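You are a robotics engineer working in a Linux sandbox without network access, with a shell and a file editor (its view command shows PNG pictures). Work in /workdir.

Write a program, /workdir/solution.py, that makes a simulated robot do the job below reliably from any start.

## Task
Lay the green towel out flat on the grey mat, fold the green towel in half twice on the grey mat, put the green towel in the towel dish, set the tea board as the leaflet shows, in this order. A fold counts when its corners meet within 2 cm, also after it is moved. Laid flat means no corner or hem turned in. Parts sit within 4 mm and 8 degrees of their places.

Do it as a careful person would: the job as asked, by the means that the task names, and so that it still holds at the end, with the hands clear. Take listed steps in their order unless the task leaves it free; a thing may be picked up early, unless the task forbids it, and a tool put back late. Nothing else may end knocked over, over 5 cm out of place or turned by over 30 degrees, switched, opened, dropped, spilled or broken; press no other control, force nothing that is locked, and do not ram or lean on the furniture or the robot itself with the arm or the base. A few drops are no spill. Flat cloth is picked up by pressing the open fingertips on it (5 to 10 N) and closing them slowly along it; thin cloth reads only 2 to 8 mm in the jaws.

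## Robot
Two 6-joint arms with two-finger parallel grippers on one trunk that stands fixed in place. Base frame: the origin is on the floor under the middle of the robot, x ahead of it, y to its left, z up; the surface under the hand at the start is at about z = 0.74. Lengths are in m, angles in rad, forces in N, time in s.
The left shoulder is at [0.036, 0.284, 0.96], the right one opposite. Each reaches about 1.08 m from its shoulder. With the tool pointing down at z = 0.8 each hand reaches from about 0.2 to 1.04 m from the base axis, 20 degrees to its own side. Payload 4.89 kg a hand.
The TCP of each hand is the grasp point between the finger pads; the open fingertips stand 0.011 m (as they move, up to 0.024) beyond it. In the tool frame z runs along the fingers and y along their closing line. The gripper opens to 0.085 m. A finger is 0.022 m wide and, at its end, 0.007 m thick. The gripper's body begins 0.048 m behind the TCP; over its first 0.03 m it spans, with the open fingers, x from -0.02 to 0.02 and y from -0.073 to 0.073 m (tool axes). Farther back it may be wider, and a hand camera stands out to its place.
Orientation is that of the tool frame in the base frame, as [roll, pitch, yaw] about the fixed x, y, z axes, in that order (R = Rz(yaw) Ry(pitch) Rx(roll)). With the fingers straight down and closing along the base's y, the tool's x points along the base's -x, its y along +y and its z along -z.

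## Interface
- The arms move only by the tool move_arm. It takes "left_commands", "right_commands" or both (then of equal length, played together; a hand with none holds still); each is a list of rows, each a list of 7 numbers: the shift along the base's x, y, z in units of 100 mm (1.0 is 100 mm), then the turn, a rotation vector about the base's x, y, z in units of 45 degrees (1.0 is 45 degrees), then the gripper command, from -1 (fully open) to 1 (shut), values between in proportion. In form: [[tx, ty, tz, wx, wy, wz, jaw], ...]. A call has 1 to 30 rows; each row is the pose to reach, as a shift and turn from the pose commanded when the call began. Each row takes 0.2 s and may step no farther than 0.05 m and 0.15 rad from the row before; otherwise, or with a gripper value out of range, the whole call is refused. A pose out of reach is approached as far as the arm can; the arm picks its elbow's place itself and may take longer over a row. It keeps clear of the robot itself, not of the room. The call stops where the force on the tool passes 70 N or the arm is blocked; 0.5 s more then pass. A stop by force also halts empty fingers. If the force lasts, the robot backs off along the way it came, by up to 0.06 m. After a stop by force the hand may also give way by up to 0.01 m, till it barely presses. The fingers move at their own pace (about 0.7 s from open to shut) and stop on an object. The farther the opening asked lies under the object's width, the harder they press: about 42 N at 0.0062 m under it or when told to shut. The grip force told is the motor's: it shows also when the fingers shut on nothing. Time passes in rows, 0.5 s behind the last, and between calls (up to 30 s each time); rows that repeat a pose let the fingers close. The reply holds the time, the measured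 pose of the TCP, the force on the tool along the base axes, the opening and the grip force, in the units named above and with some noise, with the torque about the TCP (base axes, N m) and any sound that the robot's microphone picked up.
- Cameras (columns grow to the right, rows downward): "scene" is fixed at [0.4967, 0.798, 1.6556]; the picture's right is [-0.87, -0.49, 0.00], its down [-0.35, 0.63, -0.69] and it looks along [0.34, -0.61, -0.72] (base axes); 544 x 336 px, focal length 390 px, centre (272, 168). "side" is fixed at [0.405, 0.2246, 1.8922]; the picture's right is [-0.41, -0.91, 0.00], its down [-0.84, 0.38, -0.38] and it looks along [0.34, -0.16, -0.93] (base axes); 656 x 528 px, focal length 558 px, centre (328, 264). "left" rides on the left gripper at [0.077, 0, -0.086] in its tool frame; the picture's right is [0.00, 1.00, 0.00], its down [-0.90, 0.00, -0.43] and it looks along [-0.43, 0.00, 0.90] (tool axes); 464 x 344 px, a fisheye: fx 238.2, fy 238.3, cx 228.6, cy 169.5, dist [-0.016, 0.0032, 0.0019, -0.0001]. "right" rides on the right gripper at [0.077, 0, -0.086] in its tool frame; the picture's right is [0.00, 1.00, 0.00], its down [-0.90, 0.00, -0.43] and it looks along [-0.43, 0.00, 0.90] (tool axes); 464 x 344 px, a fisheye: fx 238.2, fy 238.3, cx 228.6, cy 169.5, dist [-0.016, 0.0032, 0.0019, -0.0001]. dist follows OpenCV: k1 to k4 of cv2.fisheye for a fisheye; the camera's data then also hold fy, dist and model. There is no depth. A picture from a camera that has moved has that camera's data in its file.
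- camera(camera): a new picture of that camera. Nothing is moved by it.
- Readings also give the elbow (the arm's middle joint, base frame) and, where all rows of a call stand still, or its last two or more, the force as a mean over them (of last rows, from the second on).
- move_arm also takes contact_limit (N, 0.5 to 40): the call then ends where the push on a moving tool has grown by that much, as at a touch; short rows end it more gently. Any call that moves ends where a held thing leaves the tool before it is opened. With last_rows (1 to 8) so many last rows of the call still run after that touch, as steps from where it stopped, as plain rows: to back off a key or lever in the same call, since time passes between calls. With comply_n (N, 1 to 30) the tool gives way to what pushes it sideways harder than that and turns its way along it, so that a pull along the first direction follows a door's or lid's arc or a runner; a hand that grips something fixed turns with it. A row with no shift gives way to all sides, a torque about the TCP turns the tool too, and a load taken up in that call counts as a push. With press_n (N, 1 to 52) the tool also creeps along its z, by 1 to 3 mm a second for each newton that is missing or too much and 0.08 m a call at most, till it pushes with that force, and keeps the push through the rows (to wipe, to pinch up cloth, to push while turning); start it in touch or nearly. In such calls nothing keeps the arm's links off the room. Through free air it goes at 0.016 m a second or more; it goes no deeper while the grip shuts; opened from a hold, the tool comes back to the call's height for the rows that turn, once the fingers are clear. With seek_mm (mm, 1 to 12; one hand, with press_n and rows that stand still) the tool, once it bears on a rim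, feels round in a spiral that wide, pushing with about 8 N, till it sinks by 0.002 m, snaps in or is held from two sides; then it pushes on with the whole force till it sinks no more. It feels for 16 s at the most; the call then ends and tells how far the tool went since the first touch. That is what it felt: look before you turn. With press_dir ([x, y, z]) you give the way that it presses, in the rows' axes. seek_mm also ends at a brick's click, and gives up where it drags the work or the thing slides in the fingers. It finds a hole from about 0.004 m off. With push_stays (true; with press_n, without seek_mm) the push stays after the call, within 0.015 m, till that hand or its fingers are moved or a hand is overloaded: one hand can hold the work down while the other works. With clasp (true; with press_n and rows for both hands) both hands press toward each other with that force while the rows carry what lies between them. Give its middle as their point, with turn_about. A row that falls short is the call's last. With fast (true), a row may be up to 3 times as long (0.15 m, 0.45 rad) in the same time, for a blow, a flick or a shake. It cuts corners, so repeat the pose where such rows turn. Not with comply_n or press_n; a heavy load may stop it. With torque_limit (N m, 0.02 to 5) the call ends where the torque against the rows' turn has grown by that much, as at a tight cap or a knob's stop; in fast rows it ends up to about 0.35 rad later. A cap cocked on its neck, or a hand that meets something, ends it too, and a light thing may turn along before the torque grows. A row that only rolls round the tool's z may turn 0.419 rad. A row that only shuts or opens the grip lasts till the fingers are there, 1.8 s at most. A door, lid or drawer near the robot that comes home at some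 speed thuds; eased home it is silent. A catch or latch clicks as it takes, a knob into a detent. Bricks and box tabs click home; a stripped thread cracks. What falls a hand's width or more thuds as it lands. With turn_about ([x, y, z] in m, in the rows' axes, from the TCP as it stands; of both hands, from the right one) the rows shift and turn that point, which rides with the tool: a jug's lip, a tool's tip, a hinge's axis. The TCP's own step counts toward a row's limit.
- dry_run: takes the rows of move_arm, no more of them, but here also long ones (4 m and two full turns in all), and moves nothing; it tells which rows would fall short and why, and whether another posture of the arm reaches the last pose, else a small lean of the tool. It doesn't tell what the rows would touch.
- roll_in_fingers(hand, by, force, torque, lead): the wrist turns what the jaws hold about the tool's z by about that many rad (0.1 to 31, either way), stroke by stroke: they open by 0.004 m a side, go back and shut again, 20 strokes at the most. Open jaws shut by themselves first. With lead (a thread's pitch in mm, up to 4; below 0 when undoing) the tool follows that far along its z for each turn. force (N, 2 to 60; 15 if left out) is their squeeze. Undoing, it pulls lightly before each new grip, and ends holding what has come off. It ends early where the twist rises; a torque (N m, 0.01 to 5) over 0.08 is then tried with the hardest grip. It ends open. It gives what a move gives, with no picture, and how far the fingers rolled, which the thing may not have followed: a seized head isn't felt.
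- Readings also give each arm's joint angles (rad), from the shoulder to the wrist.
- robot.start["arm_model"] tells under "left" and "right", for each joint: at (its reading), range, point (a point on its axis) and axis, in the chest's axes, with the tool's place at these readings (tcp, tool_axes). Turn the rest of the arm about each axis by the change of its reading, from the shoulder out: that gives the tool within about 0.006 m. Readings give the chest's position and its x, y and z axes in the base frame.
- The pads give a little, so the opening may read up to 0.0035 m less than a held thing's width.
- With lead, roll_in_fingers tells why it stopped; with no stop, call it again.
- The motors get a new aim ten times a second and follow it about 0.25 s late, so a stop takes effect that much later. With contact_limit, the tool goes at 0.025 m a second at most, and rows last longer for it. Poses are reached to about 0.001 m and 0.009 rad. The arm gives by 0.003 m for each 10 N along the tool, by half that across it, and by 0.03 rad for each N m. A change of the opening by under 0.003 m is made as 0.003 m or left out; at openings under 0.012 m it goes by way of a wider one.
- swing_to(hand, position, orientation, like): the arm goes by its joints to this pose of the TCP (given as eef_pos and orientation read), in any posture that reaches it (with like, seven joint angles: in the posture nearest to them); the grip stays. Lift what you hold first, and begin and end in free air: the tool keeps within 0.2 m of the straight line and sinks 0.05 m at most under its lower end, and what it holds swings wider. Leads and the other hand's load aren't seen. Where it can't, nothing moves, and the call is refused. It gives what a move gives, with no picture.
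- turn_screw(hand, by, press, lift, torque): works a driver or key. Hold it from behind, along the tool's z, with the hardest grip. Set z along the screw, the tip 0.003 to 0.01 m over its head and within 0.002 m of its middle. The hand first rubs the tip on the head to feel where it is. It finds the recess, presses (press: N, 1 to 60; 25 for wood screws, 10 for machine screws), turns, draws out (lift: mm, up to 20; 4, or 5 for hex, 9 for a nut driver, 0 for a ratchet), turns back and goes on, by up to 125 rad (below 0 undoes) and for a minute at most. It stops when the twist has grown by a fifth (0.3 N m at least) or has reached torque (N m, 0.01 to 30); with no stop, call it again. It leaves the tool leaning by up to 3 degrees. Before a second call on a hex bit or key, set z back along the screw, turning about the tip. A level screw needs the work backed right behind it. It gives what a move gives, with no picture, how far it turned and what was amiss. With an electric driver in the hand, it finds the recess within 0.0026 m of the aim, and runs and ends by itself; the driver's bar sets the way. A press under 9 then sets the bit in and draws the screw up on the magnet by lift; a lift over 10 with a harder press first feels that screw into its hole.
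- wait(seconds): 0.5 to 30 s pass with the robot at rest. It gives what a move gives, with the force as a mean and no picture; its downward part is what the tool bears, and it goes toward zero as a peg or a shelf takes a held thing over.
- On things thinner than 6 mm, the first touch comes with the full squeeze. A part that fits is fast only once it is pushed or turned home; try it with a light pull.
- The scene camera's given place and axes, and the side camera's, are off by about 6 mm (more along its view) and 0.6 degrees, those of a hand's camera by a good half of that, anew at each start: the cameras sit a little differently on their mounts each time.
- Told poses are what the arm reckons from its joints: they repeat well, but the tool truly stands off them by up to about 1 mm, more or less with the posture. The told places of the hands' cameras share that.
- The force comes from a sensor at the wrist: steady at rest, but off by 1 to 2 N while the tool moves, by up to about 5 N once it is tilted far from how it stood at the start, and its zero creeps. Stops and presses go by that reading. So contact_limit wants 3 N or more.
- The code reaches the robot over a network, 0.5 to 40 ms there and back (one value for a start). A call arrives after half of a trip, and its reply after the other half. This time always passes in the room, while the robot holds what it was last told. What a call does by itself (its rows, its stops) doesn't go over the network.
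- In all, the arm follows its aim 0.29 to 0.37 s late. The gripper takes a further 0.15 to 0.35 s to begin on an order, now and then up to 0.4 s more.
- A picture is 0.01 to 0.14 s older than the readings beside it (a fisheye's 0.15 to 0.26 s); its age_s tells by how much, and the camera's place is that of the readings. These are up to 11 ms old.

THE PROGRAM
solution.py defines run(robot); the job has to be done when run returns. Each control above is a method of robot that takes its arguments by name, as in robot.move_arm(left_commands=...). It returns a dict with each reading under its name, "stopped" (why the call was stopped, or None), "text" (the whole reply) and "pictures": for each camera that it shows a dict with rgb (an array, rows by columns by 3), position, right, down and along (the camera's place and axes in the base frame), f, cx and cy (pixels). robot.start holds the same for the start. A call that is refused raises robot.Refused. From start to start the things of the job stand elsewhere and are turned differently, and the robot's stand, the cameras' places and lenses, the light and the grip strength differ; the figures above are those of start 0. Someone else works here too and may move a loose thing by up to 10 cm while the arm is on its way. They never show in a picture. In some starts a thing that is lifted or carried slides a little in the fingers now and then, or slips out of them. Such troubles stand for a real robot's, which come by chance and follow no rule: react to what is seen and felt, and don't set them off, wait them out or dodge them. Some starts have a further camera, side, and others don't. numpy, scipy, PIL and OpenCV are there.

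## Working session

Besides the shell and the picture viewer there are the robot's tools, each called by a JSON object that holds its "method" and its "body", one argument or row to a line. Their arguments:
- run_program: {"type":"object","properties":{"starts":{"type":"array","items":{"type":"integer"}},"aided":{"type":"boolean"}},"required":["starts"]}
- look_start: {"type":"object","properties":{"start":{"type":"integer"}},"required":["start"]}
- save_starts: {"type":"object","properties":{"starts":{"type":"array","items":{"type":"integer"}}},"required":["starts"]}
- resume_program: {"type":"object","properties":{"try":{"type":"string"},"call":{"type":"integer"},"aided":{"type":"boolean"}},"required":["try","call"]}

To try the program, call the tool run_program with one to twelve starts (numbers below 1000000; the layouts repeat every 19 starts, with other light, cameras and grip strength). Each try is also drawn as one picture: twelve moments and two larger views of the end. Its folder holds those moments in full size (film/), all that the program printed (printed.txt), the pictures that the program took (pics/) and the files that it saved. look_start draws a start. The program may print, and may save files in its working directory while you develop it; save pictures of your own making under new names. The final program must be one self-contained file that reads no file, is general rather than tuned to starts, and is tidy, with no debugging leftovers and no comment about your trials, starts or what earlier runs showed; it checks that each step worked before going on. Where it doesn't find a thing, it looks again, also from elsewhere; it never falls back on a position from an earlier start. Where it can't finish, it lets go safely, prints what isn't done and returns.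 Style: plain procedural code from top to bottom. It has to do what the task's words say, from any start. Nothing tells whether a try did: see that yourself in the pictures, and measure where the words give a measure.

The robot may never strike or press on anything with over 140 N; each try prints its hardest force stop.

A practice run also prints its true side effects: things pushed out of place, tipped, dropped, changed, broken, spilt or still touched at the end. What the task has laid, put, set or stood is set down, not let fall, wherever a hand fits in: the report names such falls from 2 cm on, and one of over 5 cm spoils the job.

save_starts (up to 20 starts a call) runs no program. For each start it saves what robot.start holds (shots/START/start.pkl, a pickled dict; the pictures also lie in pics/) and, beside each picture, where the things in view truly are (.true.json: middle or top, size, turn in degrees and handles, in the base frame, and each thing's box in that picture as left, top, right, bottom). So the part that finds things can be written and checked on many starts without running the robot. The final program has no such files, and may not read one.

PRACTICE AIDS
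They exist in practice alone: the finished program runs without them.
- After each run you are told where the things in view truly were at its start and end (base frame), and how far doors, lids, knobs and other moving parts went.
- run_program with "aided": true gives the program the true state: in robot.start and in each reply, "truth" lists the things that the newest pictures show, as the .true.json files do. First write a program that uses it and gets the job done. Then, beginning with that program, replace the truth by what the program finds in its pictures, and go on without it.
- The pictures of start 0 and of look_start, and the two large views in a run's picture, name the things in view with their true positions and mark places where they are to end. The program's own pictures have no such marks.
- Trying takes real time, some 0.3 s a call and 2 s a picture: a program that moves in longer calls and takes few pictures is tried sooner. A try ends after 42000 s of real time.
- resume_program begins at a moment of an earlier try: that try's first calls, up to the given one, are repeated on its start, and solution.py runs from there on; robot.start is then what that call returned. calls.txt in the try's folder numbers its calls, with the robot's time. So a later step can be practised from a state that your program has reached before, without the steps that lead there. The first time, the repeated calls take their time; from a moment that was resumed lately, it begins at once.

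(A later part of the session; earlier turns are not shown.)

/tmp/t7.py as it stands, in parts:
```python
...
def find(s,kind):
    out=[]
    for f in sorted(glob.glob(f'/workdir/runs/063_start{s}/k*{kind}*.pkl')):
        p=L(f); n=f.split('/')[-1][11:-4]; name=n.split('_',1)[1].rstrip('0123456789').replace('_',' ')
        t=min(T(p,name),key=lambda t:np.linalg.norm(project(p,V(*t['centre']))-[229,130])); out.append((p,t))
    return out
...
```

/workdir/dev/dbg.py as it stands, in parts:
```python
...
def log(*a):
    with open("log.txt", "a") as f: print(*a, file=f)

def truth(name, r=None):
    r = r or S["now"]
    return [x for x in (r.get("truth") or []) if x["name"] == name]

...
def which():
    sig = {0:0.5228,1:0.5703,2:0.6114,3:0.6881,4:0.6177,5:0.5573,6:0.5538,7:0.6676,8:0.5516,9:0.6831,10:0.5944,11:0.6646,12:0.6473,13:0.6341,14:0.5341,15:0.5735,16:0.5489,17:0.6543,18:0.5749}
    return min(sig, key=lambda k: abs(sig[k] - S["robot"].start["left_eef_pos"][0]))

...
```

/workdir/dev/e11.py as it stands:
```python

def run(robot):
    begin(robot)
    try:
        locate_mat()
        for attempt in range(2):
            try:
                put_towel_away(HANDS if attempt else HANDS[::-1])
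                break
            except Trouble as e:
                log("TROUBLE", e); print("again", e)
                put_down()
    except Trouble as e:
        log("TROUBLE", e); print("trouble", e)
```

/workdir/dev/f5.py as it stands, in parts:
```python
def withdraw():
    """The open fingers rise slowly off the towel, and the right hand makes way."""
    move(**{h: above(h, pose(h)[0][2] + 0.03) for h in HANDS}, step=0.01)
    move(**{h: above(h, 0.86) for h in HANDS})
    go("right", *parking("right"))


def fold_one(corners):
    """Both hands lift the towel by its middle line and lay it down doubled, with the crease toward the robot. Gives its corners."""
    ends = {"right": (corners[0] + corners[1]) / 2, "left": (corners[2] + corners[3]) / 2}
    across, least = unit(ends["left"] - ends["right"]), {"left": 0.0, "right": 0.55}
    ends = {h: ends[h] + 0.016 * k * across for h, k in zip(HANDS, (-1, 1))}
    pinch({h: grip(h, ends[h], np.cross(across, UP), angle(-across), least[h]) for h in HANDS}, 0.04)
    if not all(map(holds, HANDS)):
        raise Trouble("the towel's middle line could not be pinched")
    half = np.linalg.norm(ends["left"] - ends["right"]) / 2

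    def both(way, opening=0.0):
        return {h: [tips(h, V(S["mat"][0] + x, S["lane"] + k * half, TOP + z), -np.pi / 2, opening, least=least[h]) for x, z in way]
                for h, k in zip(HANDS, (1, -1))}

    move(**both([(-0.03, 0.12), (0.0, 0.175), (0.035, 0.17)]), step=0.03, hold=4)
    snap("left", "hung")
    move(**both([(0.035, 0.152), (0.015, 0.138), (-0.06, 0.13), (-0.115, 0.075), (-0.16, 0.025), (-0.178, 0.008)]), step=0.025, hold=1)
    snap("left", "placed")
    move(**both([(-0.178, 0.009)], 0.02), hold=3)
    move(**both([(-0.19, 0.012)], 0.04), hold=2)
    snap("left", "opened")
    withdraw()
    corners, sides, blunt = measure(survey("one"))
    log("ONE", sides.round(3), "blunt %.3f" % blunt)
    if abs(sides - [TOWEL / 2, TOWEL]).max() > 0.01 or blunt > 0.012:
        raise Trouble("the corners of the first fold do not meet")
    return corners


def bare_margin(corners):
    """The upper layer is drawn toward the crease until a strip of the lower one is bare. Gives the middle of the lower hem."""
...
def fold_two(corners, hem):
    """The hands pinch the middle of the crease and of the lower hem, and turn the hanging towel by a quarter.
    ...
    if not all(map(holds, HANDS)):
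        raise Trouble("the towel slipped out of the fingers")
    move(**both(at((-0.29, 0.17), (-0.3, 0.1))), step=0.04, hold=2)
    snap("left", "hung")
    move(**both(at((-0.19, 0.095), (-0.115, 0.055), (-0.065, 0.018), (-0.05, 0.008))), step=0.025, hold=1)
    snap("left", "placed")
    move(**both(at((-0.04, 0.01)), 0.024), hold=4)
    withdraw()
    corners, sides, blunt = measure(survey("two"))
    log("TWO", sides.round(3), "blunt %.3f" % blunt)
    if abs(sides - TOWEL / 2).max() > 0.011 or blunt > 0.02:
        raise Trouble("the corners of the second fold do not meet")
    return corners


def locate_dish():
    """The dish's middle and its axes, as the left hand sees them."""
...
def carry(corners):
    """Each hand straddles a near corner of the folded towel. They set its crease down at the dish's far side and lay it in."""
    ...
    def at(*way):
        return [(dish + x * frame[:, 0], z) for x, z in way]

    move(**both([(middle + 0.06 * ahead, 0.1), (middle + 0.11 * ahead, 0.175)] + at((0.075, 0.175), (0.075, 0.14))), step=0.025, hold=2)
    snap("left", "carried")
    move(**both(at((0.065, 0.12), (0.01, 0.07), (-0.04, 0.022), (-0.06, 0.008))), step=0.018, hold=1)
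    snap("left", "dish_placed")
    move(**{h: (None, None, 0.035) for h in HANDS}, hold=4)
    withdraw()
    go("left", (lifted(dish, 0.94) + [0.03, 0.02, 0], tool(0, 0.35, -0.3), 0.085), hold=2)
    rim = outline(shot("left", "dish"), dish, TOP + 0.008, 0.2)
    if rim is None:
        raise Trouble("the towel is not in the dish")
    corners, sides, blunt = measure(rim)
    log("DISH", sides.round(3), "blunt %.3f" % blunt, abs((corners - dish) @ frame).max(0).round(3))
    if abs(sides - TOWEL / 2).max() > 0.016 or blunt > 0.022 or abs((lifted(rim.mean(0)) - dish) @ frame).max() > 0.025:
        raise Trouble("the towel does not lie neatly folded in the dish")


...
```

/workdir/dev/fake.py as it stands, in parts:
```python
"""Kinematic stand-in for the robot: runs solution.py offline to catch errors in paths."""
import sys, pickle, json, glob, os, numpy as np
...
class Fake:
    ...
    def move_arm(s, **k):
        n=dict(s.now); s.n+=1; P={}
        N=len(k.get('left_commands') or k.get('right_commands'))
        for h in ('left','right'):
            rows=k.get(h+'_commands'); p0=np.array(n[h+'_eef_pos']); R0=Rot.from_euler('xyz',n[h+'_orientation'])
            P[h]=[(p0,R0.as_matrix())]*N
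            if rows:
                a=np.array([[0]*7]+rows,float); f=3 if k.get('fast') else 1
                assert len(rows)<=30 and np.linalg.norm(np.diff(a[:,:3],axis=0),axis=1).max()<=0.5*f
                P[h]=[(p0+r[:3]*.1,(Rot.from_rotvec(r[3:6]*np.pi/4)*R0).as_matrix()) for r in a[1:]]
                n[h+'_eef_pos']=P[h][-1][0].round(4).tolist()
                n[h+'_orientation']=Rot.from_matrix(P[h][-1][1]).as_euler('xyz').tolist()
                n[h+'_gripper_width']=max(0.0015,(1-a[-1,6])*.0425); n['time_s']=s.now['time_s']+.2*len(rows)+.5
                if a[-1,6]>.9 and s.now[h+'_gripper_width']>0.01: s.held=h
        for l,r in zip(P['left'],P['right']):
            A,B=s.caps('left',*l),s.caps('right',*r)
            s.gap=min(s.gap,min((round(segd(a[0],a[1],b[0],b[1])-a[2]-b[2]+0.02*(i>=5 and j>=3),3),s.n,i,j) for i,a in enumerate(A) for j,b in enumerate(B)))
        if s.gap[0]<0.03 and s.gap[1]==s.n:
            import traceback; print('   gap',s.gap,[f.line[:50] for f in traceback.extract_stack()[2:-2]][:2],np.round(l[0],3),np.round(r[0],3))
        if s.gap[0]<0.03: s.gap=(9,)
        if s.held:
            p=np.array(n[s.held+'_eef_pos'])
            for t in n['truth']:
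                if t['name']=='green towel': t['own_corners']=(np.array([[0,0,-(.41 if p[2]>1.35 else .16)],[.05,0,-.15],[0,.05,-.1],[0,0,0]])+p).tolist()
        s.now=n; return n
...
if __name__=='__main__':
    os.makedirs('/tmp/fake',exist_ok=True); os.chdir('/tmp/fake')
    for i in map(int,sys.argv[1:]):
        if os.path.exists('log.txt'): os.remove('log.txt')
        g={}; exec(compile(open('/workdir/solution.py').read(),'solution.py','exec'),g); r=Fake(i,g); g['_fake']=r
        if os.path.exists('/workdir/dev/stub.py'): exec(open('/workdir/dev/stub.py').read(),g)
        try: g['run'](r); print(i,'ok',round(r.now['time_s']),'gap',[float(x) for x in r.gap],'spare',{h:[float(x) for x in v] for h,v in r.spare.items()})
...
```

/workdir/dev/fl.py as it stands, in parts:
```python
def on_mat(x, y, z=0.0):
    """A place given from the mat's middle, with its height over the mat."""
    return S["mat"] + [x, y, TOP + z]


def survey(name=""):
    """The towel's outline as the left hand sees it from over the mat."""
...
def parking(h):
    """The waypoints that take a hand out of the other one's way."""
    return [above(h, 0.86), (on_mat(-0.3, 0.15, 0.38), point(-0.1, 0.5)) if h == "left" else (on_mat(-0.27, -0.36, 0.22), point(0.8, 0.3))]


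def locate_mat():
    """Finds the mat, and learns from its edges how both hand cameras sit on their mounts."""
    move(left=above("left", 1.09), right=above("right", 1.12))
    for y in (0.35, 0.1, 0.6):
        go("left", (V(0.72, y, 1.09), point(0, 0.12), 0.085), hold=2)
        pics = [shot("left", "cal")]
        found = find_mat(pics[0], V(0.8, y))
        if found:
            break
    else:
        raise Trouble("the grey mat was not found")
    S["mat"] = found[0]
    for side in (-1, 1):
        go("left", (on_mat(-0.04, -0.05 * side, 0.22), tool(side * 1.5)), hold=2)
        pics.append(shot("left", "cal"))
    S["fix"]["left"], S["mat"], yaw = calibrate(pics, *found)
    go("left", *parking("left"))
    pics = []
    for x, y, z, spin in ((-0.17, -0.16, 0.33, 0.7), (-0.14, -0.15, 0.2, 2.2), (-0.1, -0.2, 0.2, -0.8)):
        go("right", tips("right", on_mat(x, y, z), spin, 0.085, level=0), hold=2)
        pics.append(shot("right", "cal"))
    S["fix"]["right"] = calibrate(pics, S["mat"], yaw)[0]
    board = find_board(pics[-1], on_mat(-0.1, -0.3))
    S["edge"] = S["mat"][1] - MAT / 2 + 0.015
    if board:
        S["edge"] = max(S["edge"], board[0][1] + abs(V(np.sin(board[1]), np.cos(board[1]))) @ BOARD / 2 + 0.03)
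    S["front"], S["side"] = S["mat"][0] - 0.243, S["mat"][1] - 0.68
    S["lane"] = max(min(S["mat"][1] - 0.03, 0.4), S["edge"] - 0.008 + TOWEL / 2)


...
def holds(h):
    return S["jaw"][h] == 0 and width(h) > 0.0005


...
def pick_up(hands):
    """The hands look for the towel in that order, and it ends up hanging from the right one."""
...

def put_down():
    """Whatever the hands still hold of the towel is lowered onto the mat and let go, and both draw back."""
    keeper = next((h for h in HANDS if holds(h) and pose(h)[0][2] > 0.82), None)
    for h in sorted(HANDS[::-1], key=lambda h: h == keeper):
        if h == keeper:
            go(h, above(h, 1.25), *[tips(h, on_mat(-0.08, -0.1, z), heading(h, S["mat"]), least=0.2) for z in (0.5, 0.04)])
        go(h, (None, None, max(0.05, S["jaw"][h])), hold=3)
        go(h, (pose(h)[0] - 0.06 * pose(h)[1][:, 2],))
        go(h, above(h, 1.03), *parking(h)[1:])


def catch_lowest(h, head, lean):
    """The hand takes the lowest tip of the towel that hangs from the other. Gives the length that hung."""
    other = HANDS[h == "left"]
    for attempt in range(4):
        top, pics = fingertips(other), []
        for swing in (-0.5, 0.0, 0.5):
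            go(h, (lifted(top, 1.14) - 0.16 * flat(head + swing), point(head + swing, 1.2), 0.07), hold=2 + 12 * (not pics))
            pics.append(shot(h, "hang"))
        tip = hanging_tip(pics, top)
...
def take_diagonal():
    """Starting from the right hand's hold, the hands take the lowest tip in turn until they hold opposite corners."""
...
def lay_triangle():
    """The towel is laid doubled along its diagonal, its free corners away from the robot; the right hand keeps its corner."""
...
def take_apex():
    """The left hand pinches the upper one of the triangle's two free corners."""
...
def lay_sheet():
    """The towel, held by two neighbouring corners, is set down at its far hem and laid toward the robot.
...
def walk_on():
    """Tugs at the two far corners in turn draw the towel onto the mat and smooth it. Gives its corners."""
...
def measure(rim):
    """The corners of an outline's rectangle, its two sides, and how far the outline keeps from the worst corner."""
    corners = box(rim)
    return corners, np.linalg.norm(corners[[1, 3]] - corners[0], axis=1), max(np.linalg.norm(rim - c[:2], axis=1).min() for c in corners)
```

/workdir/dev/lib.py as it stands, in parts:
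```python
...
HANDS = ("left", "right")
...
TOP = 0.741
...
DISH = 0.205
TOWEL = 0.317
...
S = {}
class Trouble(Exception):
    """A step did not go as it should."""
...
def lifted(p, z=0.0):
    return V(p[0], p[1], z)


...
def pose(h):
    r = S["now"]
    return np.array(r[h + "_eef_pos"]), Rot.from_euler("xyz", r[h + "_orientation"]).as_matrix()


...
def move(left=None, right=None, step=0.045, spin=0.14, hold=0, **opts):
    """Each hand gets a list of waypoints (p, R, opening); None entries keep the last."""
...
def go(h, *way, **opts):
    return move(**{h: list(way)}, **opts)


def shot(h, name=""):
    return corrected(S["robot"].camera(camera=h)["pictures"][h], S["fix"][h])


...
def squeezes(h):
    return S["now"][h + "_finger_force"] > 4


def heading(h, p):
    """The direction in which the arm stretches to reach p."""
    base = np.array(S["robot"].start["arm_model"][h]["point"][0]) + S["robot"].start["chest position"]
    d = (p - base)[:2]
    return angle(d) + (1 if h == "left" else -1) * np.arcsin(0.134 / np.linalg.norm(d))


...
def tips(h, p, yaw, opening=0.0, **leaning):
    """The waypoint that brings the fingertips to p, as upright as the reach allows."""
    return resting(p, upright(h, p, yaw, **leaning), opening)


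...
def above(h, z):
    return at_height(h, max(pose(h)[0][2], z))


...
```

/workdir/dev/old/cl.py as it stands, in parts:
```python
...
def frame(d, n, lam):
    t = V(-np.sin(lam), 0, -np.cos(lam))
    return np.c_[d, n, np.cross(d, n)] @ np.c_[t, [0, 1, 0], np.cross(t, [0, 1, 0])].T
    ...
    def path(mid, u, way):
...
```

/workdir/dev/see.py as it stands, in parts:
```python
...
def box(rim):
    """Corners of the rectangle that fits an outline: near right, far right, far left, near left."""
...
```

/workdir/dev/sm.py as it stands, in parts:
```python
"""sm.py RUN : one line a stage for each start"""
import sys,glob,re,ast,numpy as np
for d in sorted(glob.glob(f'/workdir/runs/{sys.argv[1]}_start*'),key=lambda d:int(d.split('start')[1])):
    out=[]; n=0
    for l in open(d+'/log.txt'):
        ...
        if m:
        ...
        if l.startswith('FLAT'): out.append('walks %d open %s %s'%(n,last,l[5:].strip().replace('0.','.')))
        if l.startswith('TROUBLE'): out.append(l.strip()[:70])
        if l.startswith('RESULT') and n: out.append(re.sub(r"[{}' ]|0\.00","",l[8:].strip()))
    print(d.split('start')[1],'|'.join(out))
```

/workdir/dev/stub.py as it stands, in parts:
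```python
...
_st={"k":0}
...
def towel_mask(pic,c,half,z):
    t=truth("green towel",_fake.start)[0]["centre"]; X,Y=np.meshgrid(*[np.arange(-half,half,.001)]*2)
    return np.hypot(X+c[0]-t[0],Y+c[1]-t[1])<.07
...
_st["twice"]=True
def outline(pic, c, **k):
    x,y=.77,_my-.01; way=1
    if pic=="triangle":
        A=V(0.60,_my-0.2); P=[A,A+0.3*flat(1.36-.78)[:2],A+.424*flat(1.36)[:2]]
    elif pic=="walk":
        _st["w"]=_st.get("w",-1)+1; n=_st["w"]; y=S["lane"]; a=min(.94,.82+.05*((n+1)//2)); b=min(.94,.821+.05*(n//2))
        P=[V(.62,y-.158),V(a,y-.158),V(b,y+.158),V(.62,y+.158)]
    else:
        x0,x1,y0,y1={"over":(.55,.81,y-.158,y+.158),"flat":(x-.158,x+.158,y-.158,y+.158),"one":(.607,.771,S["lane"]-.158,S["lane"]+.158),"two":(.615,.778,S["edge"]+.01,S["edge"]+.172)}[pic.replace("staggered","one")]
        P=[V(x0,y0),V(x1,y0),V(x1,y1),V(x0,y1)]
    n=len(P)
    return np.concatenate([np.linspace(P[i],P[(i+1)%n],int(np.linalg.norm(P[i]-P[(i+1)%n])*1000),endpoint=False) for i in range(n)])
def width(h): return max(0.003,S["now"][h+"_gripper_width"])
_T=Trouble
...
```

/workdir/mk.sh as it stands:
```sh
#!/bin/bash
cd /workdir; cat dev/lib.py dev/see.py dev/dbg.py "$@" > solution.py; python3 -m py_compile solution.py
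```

View /workdir/v/a.png

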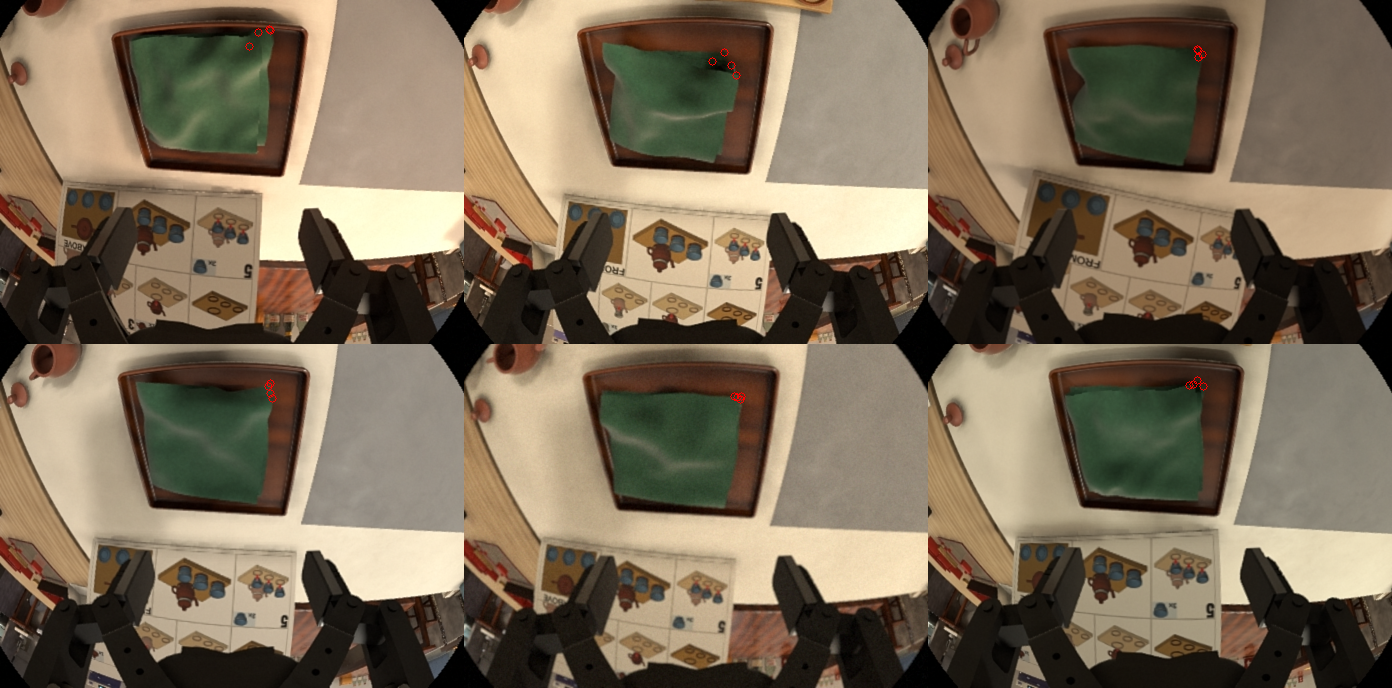

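```bash
cd /workdir && python3 - <<'E'
s=open('dev/f5.py').read()
s=s.replace("lifted(dish, 0.94) + [0.03, 0.02, 0]","lifted(dish, 0.94) + [-0.04, 0.04, 0]")
s=s.replace("return [(dish + x * frame[:, 0], z) for x, z in way]","return [(dish + frame @ [x, 0.008, 0], z) for x, z in way]")
s=s.replace("if abs(sides - TOWEL / 2).max() > 0.016 or blunt > 0.022 or","if abs(sides - TOWEL / 2).sum() > 0.021 or blunt > 0.02 or")
open('dev/f5.py','w').write(s)
s=open('dev/stub.py').read()
s=s.replace('''    t=truth("green towel",_fake.start)[0]["centre"]; X,Y''','''    t=truth("green towel",_fake.start)[0]["centre"] if not _st.get("again") else _st["again"]; X,Y''')
s=s.replace('''    x,y=.77,_my-.01; way=1
''','''    x,y=.77,_my-.01; way=1
    if pic=="dish" and not _st.get("again"):
        _st["again"]=[(.885,_my-.343),(.7,_my),(.85,_my+.1)][which()%3]; _st["w"]=-1; return None
''').replace("def outline(pic, c, **k):","def outline(pic, c, *a, **k):").replace('''{"over":''','''{"dish":(.806,.964,_my-.422,_my-.264),"over":''').replace("a=min(.94,.82+","a=min(.938,.82+").replace("b=min(.94,.821+","b=min(.9385,.821+")
s=s.replace("def width(h): return max(0.003,","def squeezes(h): return False\ndef width(h): return max(0.003,")
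open('dev/stub.py','w').write(s)
E
./mk.sh dev/fl.py dev/f5.py dev/e11.py && python3 dev/fake.py 0 1 2 6 7 8 9 12 16 17 2>&1 | cut -c1-220
```

```text
   gap (np.float64(0.008), 168, 8, 2) ['carry(corners)', 'stand({h: grip(h, ends[h], np.cross(UP, inward[h])'] [0.81  0.07  1.021] [0.633 0.203 0.777]
   gap (np.float64(-0.011), 179, 8, 4) ['carry(corners)', 'stand({h: grip(h, ends[h], np.cross(UP, inward[h])'] [0.635 0.327 0.777] [0.645 0.209 0.775]
('the towel is not in the dish',) ['carry(corners)']
RESULT {'l': 0.003}
again the towel is not in the dish
   gap (np.float64(0.008), 347, 8, 2) ['carry(corners)', 'stand({h: grip(h, ends[h], np.cross(UP, inward[h])'] [0.81  0.07  1.021] [0.633 0.203 0.777]
   gap (np.float64(-0.011), 358, 8, 4) ['carry(corners)', 'stand({h: grip(h, ends[h], np.cross(UP, inward[h])'] [0.635 0.327 0.777] [0.645 0.209 0.775]
0 ok 750 gap [0.037, 368.0, 7.0, 7.0] spare {'left': [0.005, 214.0], 'right': [0.008, 9.0]}
   gap (np.float64(-0.007), 168, 8, 2) ['carry(corners)', 'stand({h: grip(h, ends[h], np.cross(UP, inward[h])'] [0.81  0.07  1.021] [0.633 0.261 0.777]
   gap (np.float64(-0.03), 179, 8, 4) ['carry(corners)', 'stand({h: grip(h, ends[h], np.cross(UP, inward[h])'] [0.635 0.385 0.777] [0.645 0.267 0.775]
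('the towel is not in the dish',) ['carry(corners)']
RESULT {'l': 0.003}
again the towel is not in the dish
   gap (np.float64(-0.007), 347, 8, 2) ['carry(corners)', 'stand({h: grip(h, ends[h], np.cross(UP, inward[h])'] [0.81  0.07  1.021] [0.633 0.261 0.777]
   gap (np.float64(-0.03), 358, 8, 4) ['carry(corners)', 'stand({h: grip(h, ends[h], np.cross(UP, inward[h])'] [0.635 0.385 0.777] [0.645 0.267 0.775]
1 ok 754 gap [0.037, 368.0, 7.0, 7.0] spare {'left': [0.017, 189.0], 'right': [0.007, 21.0]}
   gap (np.float64(0.008), 168, 8, 2) ['carry(corners)', 'stand({h: grip(h, ends[h], np.cross(UP, inward[h])'] [0.81  0.07  1.021] [0.633 0.203 0.777]
   gap (np.float64(-0.011), 179, 8, 4) ['carry(corners)', 'stand({h: grip(h, ends[h], np.cross(UP, inward[h])'] [0.635 0.327 0.777] [0.645 0.209 0.775]
('the towel is not in the dish',) ['carry(corners)']
RESULT {'l': 0.003}
again the towel is not in the dish
   gap (np.float64(0.008), 347, 8, 2) ['carry(corners)', 'stand({h: grip(h, ends[h], np.cross(UP, inward[h])'] [0.81  0.07  1.021] [0.633 0.203 0.777]
   gap (np.float64(-0.011), 358, 8, 4) ['carry(corners)', 'stand({h: grip(h, ends[h], np.cross(UP, inward[h])'] [0.635 0.327 0.777] [0.645 0.209 0.775]
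2 ok 750 gap [0.037, 368.0, 7.0, 7.0] spare {'left': [0.017, 189.0], 'right': [0.008, 9.0]}
   gap (np.float64(0.023), 168, 8, 2) ['carry(corners)', 'stand({h: grip(h, ends[h], np.cross(UP, inward[h])'] [ 0.81  -0.03   1.021] [0.633 0.103 0.777]
   gap (np.float64(-0.011), 179, 8, 4) ['carry(corners)', 'stand({h: grip(h, ends[h], np.cross(UP, inward[h])'] [0.635 0.227 0.777] [0.645 0.109 0.775]
('the towel is not in the dish',) ['carry(corners)']
RESULT {'l': 0.003}
again the towel is not in the dish
   gap (np.float64(0.023), 347, 8, 2) ['carry(corners)', 'stand({h: grip(h, ends[h], np.cross(UP, inward[h])'] [ 0.81  -0.03   1.021] [0.633 0.103 0.777]
   gap (np.float64(-0.011), 358, 8, 4) ['carry(corners)', 'stand({h: grip(h, ends[h], np.cross(UP, inward[h])'] [0.635 0.227 0.777] [0.645 0.109 0.775]
6 ok 751 gap [0.037, 368.0, 7.0, 7.0] spare {'left': [0.008, 214.0], 'right': [0.016, 190.0]}
   gap (np.float64(0.013), 168, 8, 2) ['carry(corners)', 'stand({h: grip(h, ends[h], np.cross(UP, inward[h])'] [0.81  0.17  1.021] [0.638 0.308 0.777]
   gap (np.float64(-0.011), 179, 8, 4) ['carry(corners)', 'stand({h: grip(h, ends[h], np.cross(UP, inward[h])'] [0.635 0.427 0.777] [0.645 0.309 0.775]
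('the towel is not in the dish',) ['carry(corners)']
RESULT {'l': 0.003}
again the towel is not in the dish
   gap (np.float64(0.013), 347, 8, 2) ['carry(corners)', 'stand({h: grip(h, ends[h], np.cross(UP, inward[h])'] [0.81  0.17  1.021] [0.638 0.308 0.777]
   gap (np.float64(-0.011), 358, 8, 4) ['carry(corners)', 'stand({h: grip(h, ends[h], np.cross(UP, inward[h])'] [0.635 0.427 0.777] [0.645 0.309 0.775]
7 ok 753 gap [0.037, 369.0, 7.0, 7.0] spare {'left': [0.019, 189.0], 'right': [0.001, 10.0]}
   gap (np.float64(0.023), 168, 8, 2) ['carry(corners)', 'stand({h: grip(h, ends[h], np.cross(UP, inward[h])'] [ 0.81  -0.03   1.021] [0.633 0.103 0.777]
   gap (np.float64(-0.011), 179, 8, 4) ['carry(corners)', 'stand({h: grip(h, ends[h], np.cross(UP, inward[h])'] [0.635 0.227 0.777] [0.645 0.109 0.775]
('the towel is not in the dish',) ['carry(corners)']
RESULT {'l': 0.003}
again the towel is not in the dish
   gap (np.float64(0.023), 347, 8, 2) ['carry(corners)', 'stand({h: grip(h, ends[h], np.cross(UP, inward[h])'] [ 0.81  -0.03   1.021] [0.633 0.103 0.777]
   gap (np.float64(-0.011), 358, 8, 4) ['carry(corners)', 'stand({h: grip(h, ends[h], np.cross(UP, inward[h])'] [0.635 0.227 0.777] [0.645 0.109 0.775]
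8 ok 751 gap [0.037, 368.0, 7.0, 7.0] spare {'left': [0.011, 104.0], 'right': [0.016, 190.0]}
   gap (np.float64(0.001), 168, 8, 2) ['carry(corners)', 'stand({h: grip(h, ends[h], np.cross(UP, inward[h])'] [0.81  0.12  1.021] [0.633 0.253 0.777]
   gap (np.float64(-0.011), 179, 8, 4) ['carry(corners)', 'stand({h: grip(h, ends[h], np.cross(UP, inward[h])'] [0.635 0.377 0.777] [0.645 0.259 0.775]
('the towel is not in the dish',) ['carry(corners)']
RESULT {'l': 0.003}
again the towel is not in the dish
   gap (np.float64(0.001), 347, 8, 2) ['carry(corners)', 'stand({h: grip(h, ends[h], np.cross(UP, inward[h])'] [0.81  0.12  1.021] [0.633 0.253 0.777]
   gap (np.float64(-0.011), 358, 8, 4) ['carry(corners)', 'stand({h: grip(h, ends[h], np.cross(UP, inward[h])'] [0.635 0.377 0.777] [0.645 0.259 0.775]
9 ok 750 gap [0.037, 368.0, 7.0, 7.0] spare {'left': [0.007, 214.0], 'right': [0.005, 21.0]}
   gap (np.float64(0.009), 168, 8, 2) ['carry(corners)', 'stand({h: grip(h, ends[h], np.cross(UP, inward[h])'] [0.81  0.17  1.021] [0.637 0.307 0.777]
   gap (np.float64(-0.011), 179, 8, 4) ['carry(corners)', 'stand({h: grip(h, ends[h], np.cross(UP, inward[h])'] [0.635 0.427 0.777] [0.645 0.309 0.775]
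('the towel is not in the dish',) ['carry(corners)']
RESULT {'l': 0.003}
again the towel is not in the dish
   gap (np.float64(0.009), 347, 8, 2) ['carry(corners)', 'stand({h: grip(h, ends[h], np.cross(UP, inward[h])'] [0.81  0.17  1.021] [0.637 0.307 0.777]
   gap (np.float64(-0.011), 358, 8, 4) ['carry(corners)', 'stand({h: grip(h, ends[h], np.cross(UP, inward[h])'] [0.635 0.427 0.777] [0.645 0.309 0.775]
12 ok 753 gap [0.037, 369.0, 7.0, 7.0] spare {'left': [0.008, 214.0], 'right': [0.003, 10.0]}
   gap (np.float64(0.015), 168, 8, 2) ['carry(corners)', 'stand({h: grip(h, ends[h], np.cross(UP, inward[h])'] [0.81  0.02  1.021] [0.633 0.153 0.777]
   gap (np.float64(-0.011), 179, 8, 4) ['carry(corners)', 'stand({h: grip(h, ends[h], np.cross(UP, inward[h])'] [0.635 0.277 0.777] [0.645 0.159 0.775]
('the towel is not in the dish',) ['carry(corners)']
RESULT {'l': 0.003}
again the towel is not in the dish
   gap (np.float64(0.015), 347, 8, 2) ['carry(corners)', 'stand({h: grip(h, ends[h], np.cross(UP, inward[h])'] [0.81  0.02  1.021] [0.633 0.153 0.777]
   gap (np.float64(-0.011), 358, 8, 4) ['carry(corners)', 'stand({h: grip(h, ends[h], np.cross(UP, inward[h])'] [0.635 0.277 0.777] [0.645 0.159 0.775]
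16 ok 751 gap [0.037, 368.0, 7.0, 7.0] spare {'left': [0.018, 189.0], 'right': [0.007, 9.0]}
   gap (np.float64(0.001), 168, 8, 2) ['carry(corners)', 'stand({h: grip(h, ends[h], np.cross(UP, inward[h])'] [0.81  0.12  1.021] [0.633 0.253 0.777]
   gap (np.float64(-0.011), 179, 8, 4) ['carry(corners)', 'stand({h: grip(h, ends[h], np.cross(UP, inward[h])'] [0.635 0.377 0.777] [0.645 0.259 0.775]
('the towel is not in the dish',) ['carry(corners)']
RESULT {'l': 0.003}
again the towel is not in the dish
   gap (np.float64(0.001), 347, 8, 2) ['carry(corners)', 'stand({h: grip(h, ends[h], np.cross(UP, inward[h])'] [0.81  0.12  1.021] [0.633 0.253 0.777]
   gap (np.float64(-0.011), 358, 8, 4) ['carry(corners)', 'stand({h: grip(h, ends[h], np.cross(UP, inward[h])'] [0.635 0.377 0.777] [0.645 0.259 0.775]
17 ok 750 gap [0.037, 368.0, 7.0, 7.0] spare {'left': [0.016, 189.0], 'right': [0.006, 9.0]}
```

```bash
cd /workdir && python3 - <<'E'
s=open('dev/f5.py').read()
def sub(a,b):
    global s
    assert s.count(a)==1,a
    s=s.replace(a,b)
sub('''    corners, sides, blunt = measure(survey("one"))
    log("ONE", sides.round(3), "blunt %.3f" % blunt)
    if abs(sides - [TOWEL / 2, TOWEL]).max() > 0.01 or blunt > 0.012:
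        raise Trouble("the corners of the first fold do not meet")
    return corners
''','')
sub('''    corners, sides, blunt = measure(survey("two"))
    log("TWO", sides.round(3), "blunt %.3f" % blunt)
    if abs(sides - TOWEL / 2).max() > 0.011 or blunt > 0.02:
        raise Trouble("the corners of the second fold do not meet")
    return corners
''','')
sub(" with the crease toward the robot. Gives its corners."," with the crease toward the robot.")
sub('''def fold_one(corners):''','''def folded(rim, size, slack, bluntness):
    """The corners of the towel's outline, which has that size and sharp corners if its layers lie on each other."""
    if rim is None:
        raise Trouble("the towel is not where it was laid")
    corners, sides, blunt = measure(rim)
    log("FOLDED", sides.round(3), "blunt %.3f" % blunt, corners.mean(0).round(3))
    if abs(sides - size).sum() > slack or blunt > bluntness:
        raise Trouble("the corners of the folded towel do not meet")
    return corners


def fold_one(corners):''')
a=s.index('    rim = outline(shot("left", "dish")')
s=s[:a]+'''    corners = folded(outline(shot("left", "dish"), dish, TOP + 0.008, 0.2), TOWEL / 2, 0.021, 0.02)
    if abs((corners - dish) @ frame).max() > DISH / 2 + 0.005:
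        raise Trouble("the towel does not lie inside the dish")


def put_towel_away(hands):
    """Lays the towel out, folds it twice and puts it in the dish."""
    pick_up(hands)
    take_diagonal()
    lay_triangle()
    take_apex()
    lay_sheet()
    fold_one(walk_on())
    hem = bare_margin(folded(survey("one"), (TOWEL / 2, TOWEL), 0.013, 0.012))
    fold_two(box(survey("staggered")), hem)
    locate_dish()
    carry(folded(survey("two"), TOWEL / 2, 0.017, 0.02))
'''
open('dev/f5.py','w').write(s)
E
./mk.sh dev/fl.py dev/f5.py dev/e11.py && python3 dev/fake.py 0 1 2 6 7 8 9 12 16 17 2>&1 | grep -vE "carry\(|RESULT|again the towel is not" | cut -c1-220
python3 - <<'E'
s=open('/workdir/dev/sm.py').read()
s=s.replace("if l.startswith('TROUBLE'): out.append(l.strip()[:70])","if l.startswith('TROUBLE'): out.append(l.strip()[:70]+'\\n   '); n=0\n        if l.startswith('FOLDED'): out.append(re.sub(r'0\\.0?|\\[|\\]|blunt ','',l[7:l.rindex('[')]).strip())")
open('/workdir/dev/sm.py','w').write(s)
E
```

```text
0 ok 750 gap [0.037, 189.0, 7.0, 7.0] spare {'left': [0.005, 214.0], 'right': [0.008, 9.0]}
1 ok 752 gap [0.037, 189.0, 7.0, 7.0] spare {'left': [0.017, 189.0], 'right': [0.007, 21.0]}
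2 ok 750 gap [0.037, 189.0, 7.0, 7.0] spare {'left': [0.017, 189.0], 'right': [0.008, 9.0]}
6 ok 751 gap [0.03, 42.0, 5.0, 3.0] spare {'left': [0.008, 214.0], 'right': [0.016, 190.0]}
7 ok 752 gap [0.033, 159.0, 0.0, 4.0] spare {'left': [0.019, 189.0], 'right': [0.001, 10.0]}
8 ok 751 gap [0.03, 42.0, 5.0, 3.0] spare {'left': [0.011, 104.0], 'right': [0.016, 190.0]}
9 ok 750 gap [0.037, 189.0, 7.0, 7.0] spare {'left': [0.007, 214.0], 'right': [0.005, 21.0]}
12 ok 752 gap [0.033, 159.0, 0.0, 4.0] spare {'left': [0.008, 214.0], 'right': [0.003, 10.0]}
16 ok 751 gap [0.037, 189.0, 7.0, 7.0] spare {'left': [0.018, 189.0], 'right': [0.007, 9.0]}
17 ok 750 gap [0.037, 189.0, 7.0, 7.0] spare {'left': [0.016, 189.0], 'right': [0.006, 9.0]}
```

```bash
cd /workdir && cat > dev/inject.py <<'E'
"""inject.py START : a Trouble after each call in turn; is the recovery feasible?"""
import sys,os,io,contextlib,copy,re
sys.path.insert(0,'/workdir/dev')
from fake import *
os.makedirs('/tmp/fake',exist_ok=True); os.chdir('/tmp/fake')
for i in map(int,sys.argv[1:]):
    g={}; exec(compile(open('/workdir/solution.py').read(),'solution.py','exec'),g); r=Fake(i,g); g['_fake']=r
    exec(open('/workdir/dev/stub.py').read(),g); g['_st']['again']=None
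    states=[]; orig=r.move_arm
    def spy(**k):
        out=orig(**k); import traceback
        states.append((dict(out),{h:(g['S']['jaw'][h] if h+'_commands' not in k else (1-k[h+'_commands'][-1][6])*.0425) for h in('left','right')},[f.name for f in traceback.extract_stack()[1:-2] if f.name not in('go','move','put_towel_away')])); return out
    r.move_arm=spy
    with contextlib.redirect_stdout(io.StringIO()):
        g['begin'](r); g['locate_mat'](); n0=len(states)
        try: g['put_towel_away'](('right','left'))
        except g['Trouble']: pass
    r.move_arm=orig; bad=0
    for n,(now,jaw,where) in enumerate(states[n0:]):
        r.now=g['S']['now']=now; g['S']['jaw']={h:0.0 if w<1e-6 else w for h,w in jaw.items()}; r.gap=(9,); buf=io.StringIO()
        with contextlib.redirect_stdout(buf):
            try: g['put_down']()
            except g['Trouble']: pass
        o=buf.getvalue()
        gaps=[float(x) for x in re.findall(r'float64\((\S+)\)',o)]
        if 'INFEAS' in o or gaps and min(gaps)<0.012: print(i,n,where,min(gaps,default=None),re.findall(r"gap \(\S+ \d+, (\d, \d)",o)[:2],o[o.find('INFEAS'):][:170].strip() if 'INFEAS' in o else '')
E
python3 dev/inject.py 0 7 6 2>&1 | cut -c1-260
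```

```text
0 130 ['fold_two', 'stand'] -0.006 ['0, 3'] 
0 131 ['fold_two', 'stand'] -0.004 ['0, 3'] 
0 132 ['fold_two', 'stand'] -0.004 ['0, 3'] 
0 133 ['fold_two', 'stand'] -0.004 ['0, 3'] 
0 134 ['fold_two', 'stand'] -0.004 ['0, 3'] 
0 135 ['fold_two', 'stand'] -0.004 ['0, 3'] 
0 136 ['fold_two', 'stand'] -0.004 ['0, 3'] 
0 137 ['fold_two', 'stand'] -0.004 ['0, 3'] 
0 138 ['fold_two', 'stand'] -0.051 ['0, 4'] 
0 139 ['fold_two', 'stand'] -0.05 ['2, 4', '0, 4'] 
0 140 ['fold_two', 'stand'] -0.05 ['2, 4', '0, 4'] 
0 141 ['fold_two', 'stand'] -0.05 ['2, 4', '0, 4'] 
0 142 ['fold_two', 'stand'] -0.05 ['2, 4', '0, 4'] 
0 143 ['fold_two', 'stand'] -0.05 ['2, 4', '0, 4'] 
0 144 ['fold_two', 'stand'] -0.05 ['2, 4', '0, 4'] 
0 145 ['fold_two', 'stand'] -0.05 ['2, 4', '0, 4'] 
0 146 ['fold_two'] -0.05 ['2, 4', '0, 4'] 
0 147 ['fold_two', 'gather'] -0.05 ['2, 4', '0, 4'] 
0 148 ['fold_two', 'gather'] -0.049 ['2, 4', '0, 4'] 
0 149 ['fold_two'] -0.042 ['0, 4', '0, 4'] 
7 1 ['pick_up', '<genexpr>', 'lift_heap'] None [] INFEASIBLE right [ 0.868 -0.024  0.959] {'end': [0.792, -0.116, 1.185], 'wrist': [0.833, 0.046, 1.188], 'spare': -0.007, 'bend': -0.25, 'roll': -1.49, 'skew': 0.323}
7 13 ['take_diagonal', 'catch_lowest'] None [] INFEASIBLE left [0.608 0.419 1.162] {'end': [0.289, 0.617, 1.235], 'wrist': [0.451, 0.581, 1.249], 'spare': 0.409, 'bend': 0.532, 'roll': -1.41, 'skew': 0.93}
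7 53 ['take_apex', 'pinch', 'stand'] -0.007 ['0, 4'] 
7 54 ['take_apex', 'pinch', 'stand'] -0.008 ['0, 4'] 
7 55 ['take_apex', 'pinch', 'stand'] -0.008 ['0, 4'] 
7 56 ['take_apex', 'pinch', 'stand'] -0.008 ['0, 4'] 
7 57 ['take_apex', 'pinch', 'stand'] -0.008 ['0, 4'] 
7 58 ['take_apex', 'pinch', 'stand'] -0.008 ['0, 4'] 
7 59 ['take_apex', 'pinch', 'stand'] -0.008 ['0, 4'] 
7 60 ['take_apex', 'pinch', 'stand'] -0.008 ['0, 4'] 
7 61 ['take_apex', 'pinch', 'gather'] -0.008 ['0, 4'] 
7 62 ['take_apex', 'pinch', 'gather'] -0.006 ['0, 4'] 
7 129 ['fold_two'] -0.006 ['0, 4'] 
7 130 ['fold_two', 'stand'] -0.053 ['0, 4'] 
7 131 ['fold_two', 'stand'] -0.045 ['0, 4'] 
7 132 ['fold_two', 'stand'] -0.045 ['0, 4'] 
7 133 ['fold_two', 'stand'] -0.045 ['0, 4'] 
7 134 ['fold_two', 'stand'] -0.045 ['0, 4'] 
7 135 ['fold_two', 'stand'] -0.045 ['0, 4'] 
7 136 ['fold_two', 'stand'] -0.045 ['0, 4'] 
7 137 ['fold_two', 'stand'] -0.045 ['0, 4'] 
7 138 ['fold_two', 'stand'] -0.106 ['0, 4'] 
7 139 ['fold_two', 'stand'] -0.106 ['0, 4'] 
7 140 ['fold_two', 'stand'] -0.106 ['0, 4'] 
7 141 ['fold_two', 'stand'] -0.106 ['0, 4'] 
7 142 ['fold_two', 'stand'] -0.106 ['0, 4'] 
7 143 ['fold_two', 'stand'] -0.106 ['0, 4'] 
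7 144 ['fold_two', 'stand'] -0.106 ['0, 4'] 
7 145 ['fold_two', 'stand'] -0.106 ['0, 4'] 
7 146 ['fold_two'] -0.106 ['0, 4'] 
7 147 ['fold_two', 'gather'] -0.106 ['0, 4'] 
7 148 ['fold_two', 'gather'] -0.105 ['0, 4'] 
7 149 ['fold_two'] -0.098 ['0, 4', '0, 4'] 
```

```bash
cd /workdir && python3 - <<'E'
s=open('dev/fl.py').read()
a=s.index('def put_down():'); b=s.index('def catch_lowest')
s=s[:a]+'''def withdraw(hands=HANDS):
    """The open fingers rise slowly off the towel, and the right hand makes way."""
    move(**{h: above(h, min(pose(h)[0][2], 0.83) + 0.03) for h in hands}, step=0.01)
    move(**{h: above(h, 0.86) for h in hands})
    if "right" in hands:
        go("right", *parking("right"))


def put_down():
    """Whatever the hands still hold of the towel is lowered onto the mat and let go, and both draw back."""
    keeper = next((h for h in HANDS if holds(h) and pose(h)[0][2] > 0.82), None)
    for hands in [[h for h in HANDS if h != keeper]] + [[keeper]] * bool(keeper):
        if keeper in hands:
            go(keeper, above(keeper, 1.25), *[tips(keeper, on_mat(-0.08, -0.1, z), heading(keeper, S["mat"]), least=0.2) for z in (0.5, 0.03)])
        move(**{h: (None, None, max(0.05, S["jaw"][h])) for h in hands}, hold=3)
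        withdraw(hands)
        if "left" in hands:
            go("left", *parking("left"))


'''+s[b:]
open('dev/fl.py','w').write(s)
s=open('dev/f5.py').read()
a=s.index('def withdraw():'); b=s.index('def folded')
open('dev/f5.py','w').write(s[:a]+s[b:])
E
./mk.sh dev/fl.py dev/f5.py dev/e11.py && python3 dev/inject.py 0 7 6 9 1 2>&1 | cut -c1-260
```

```text
(no output)
```

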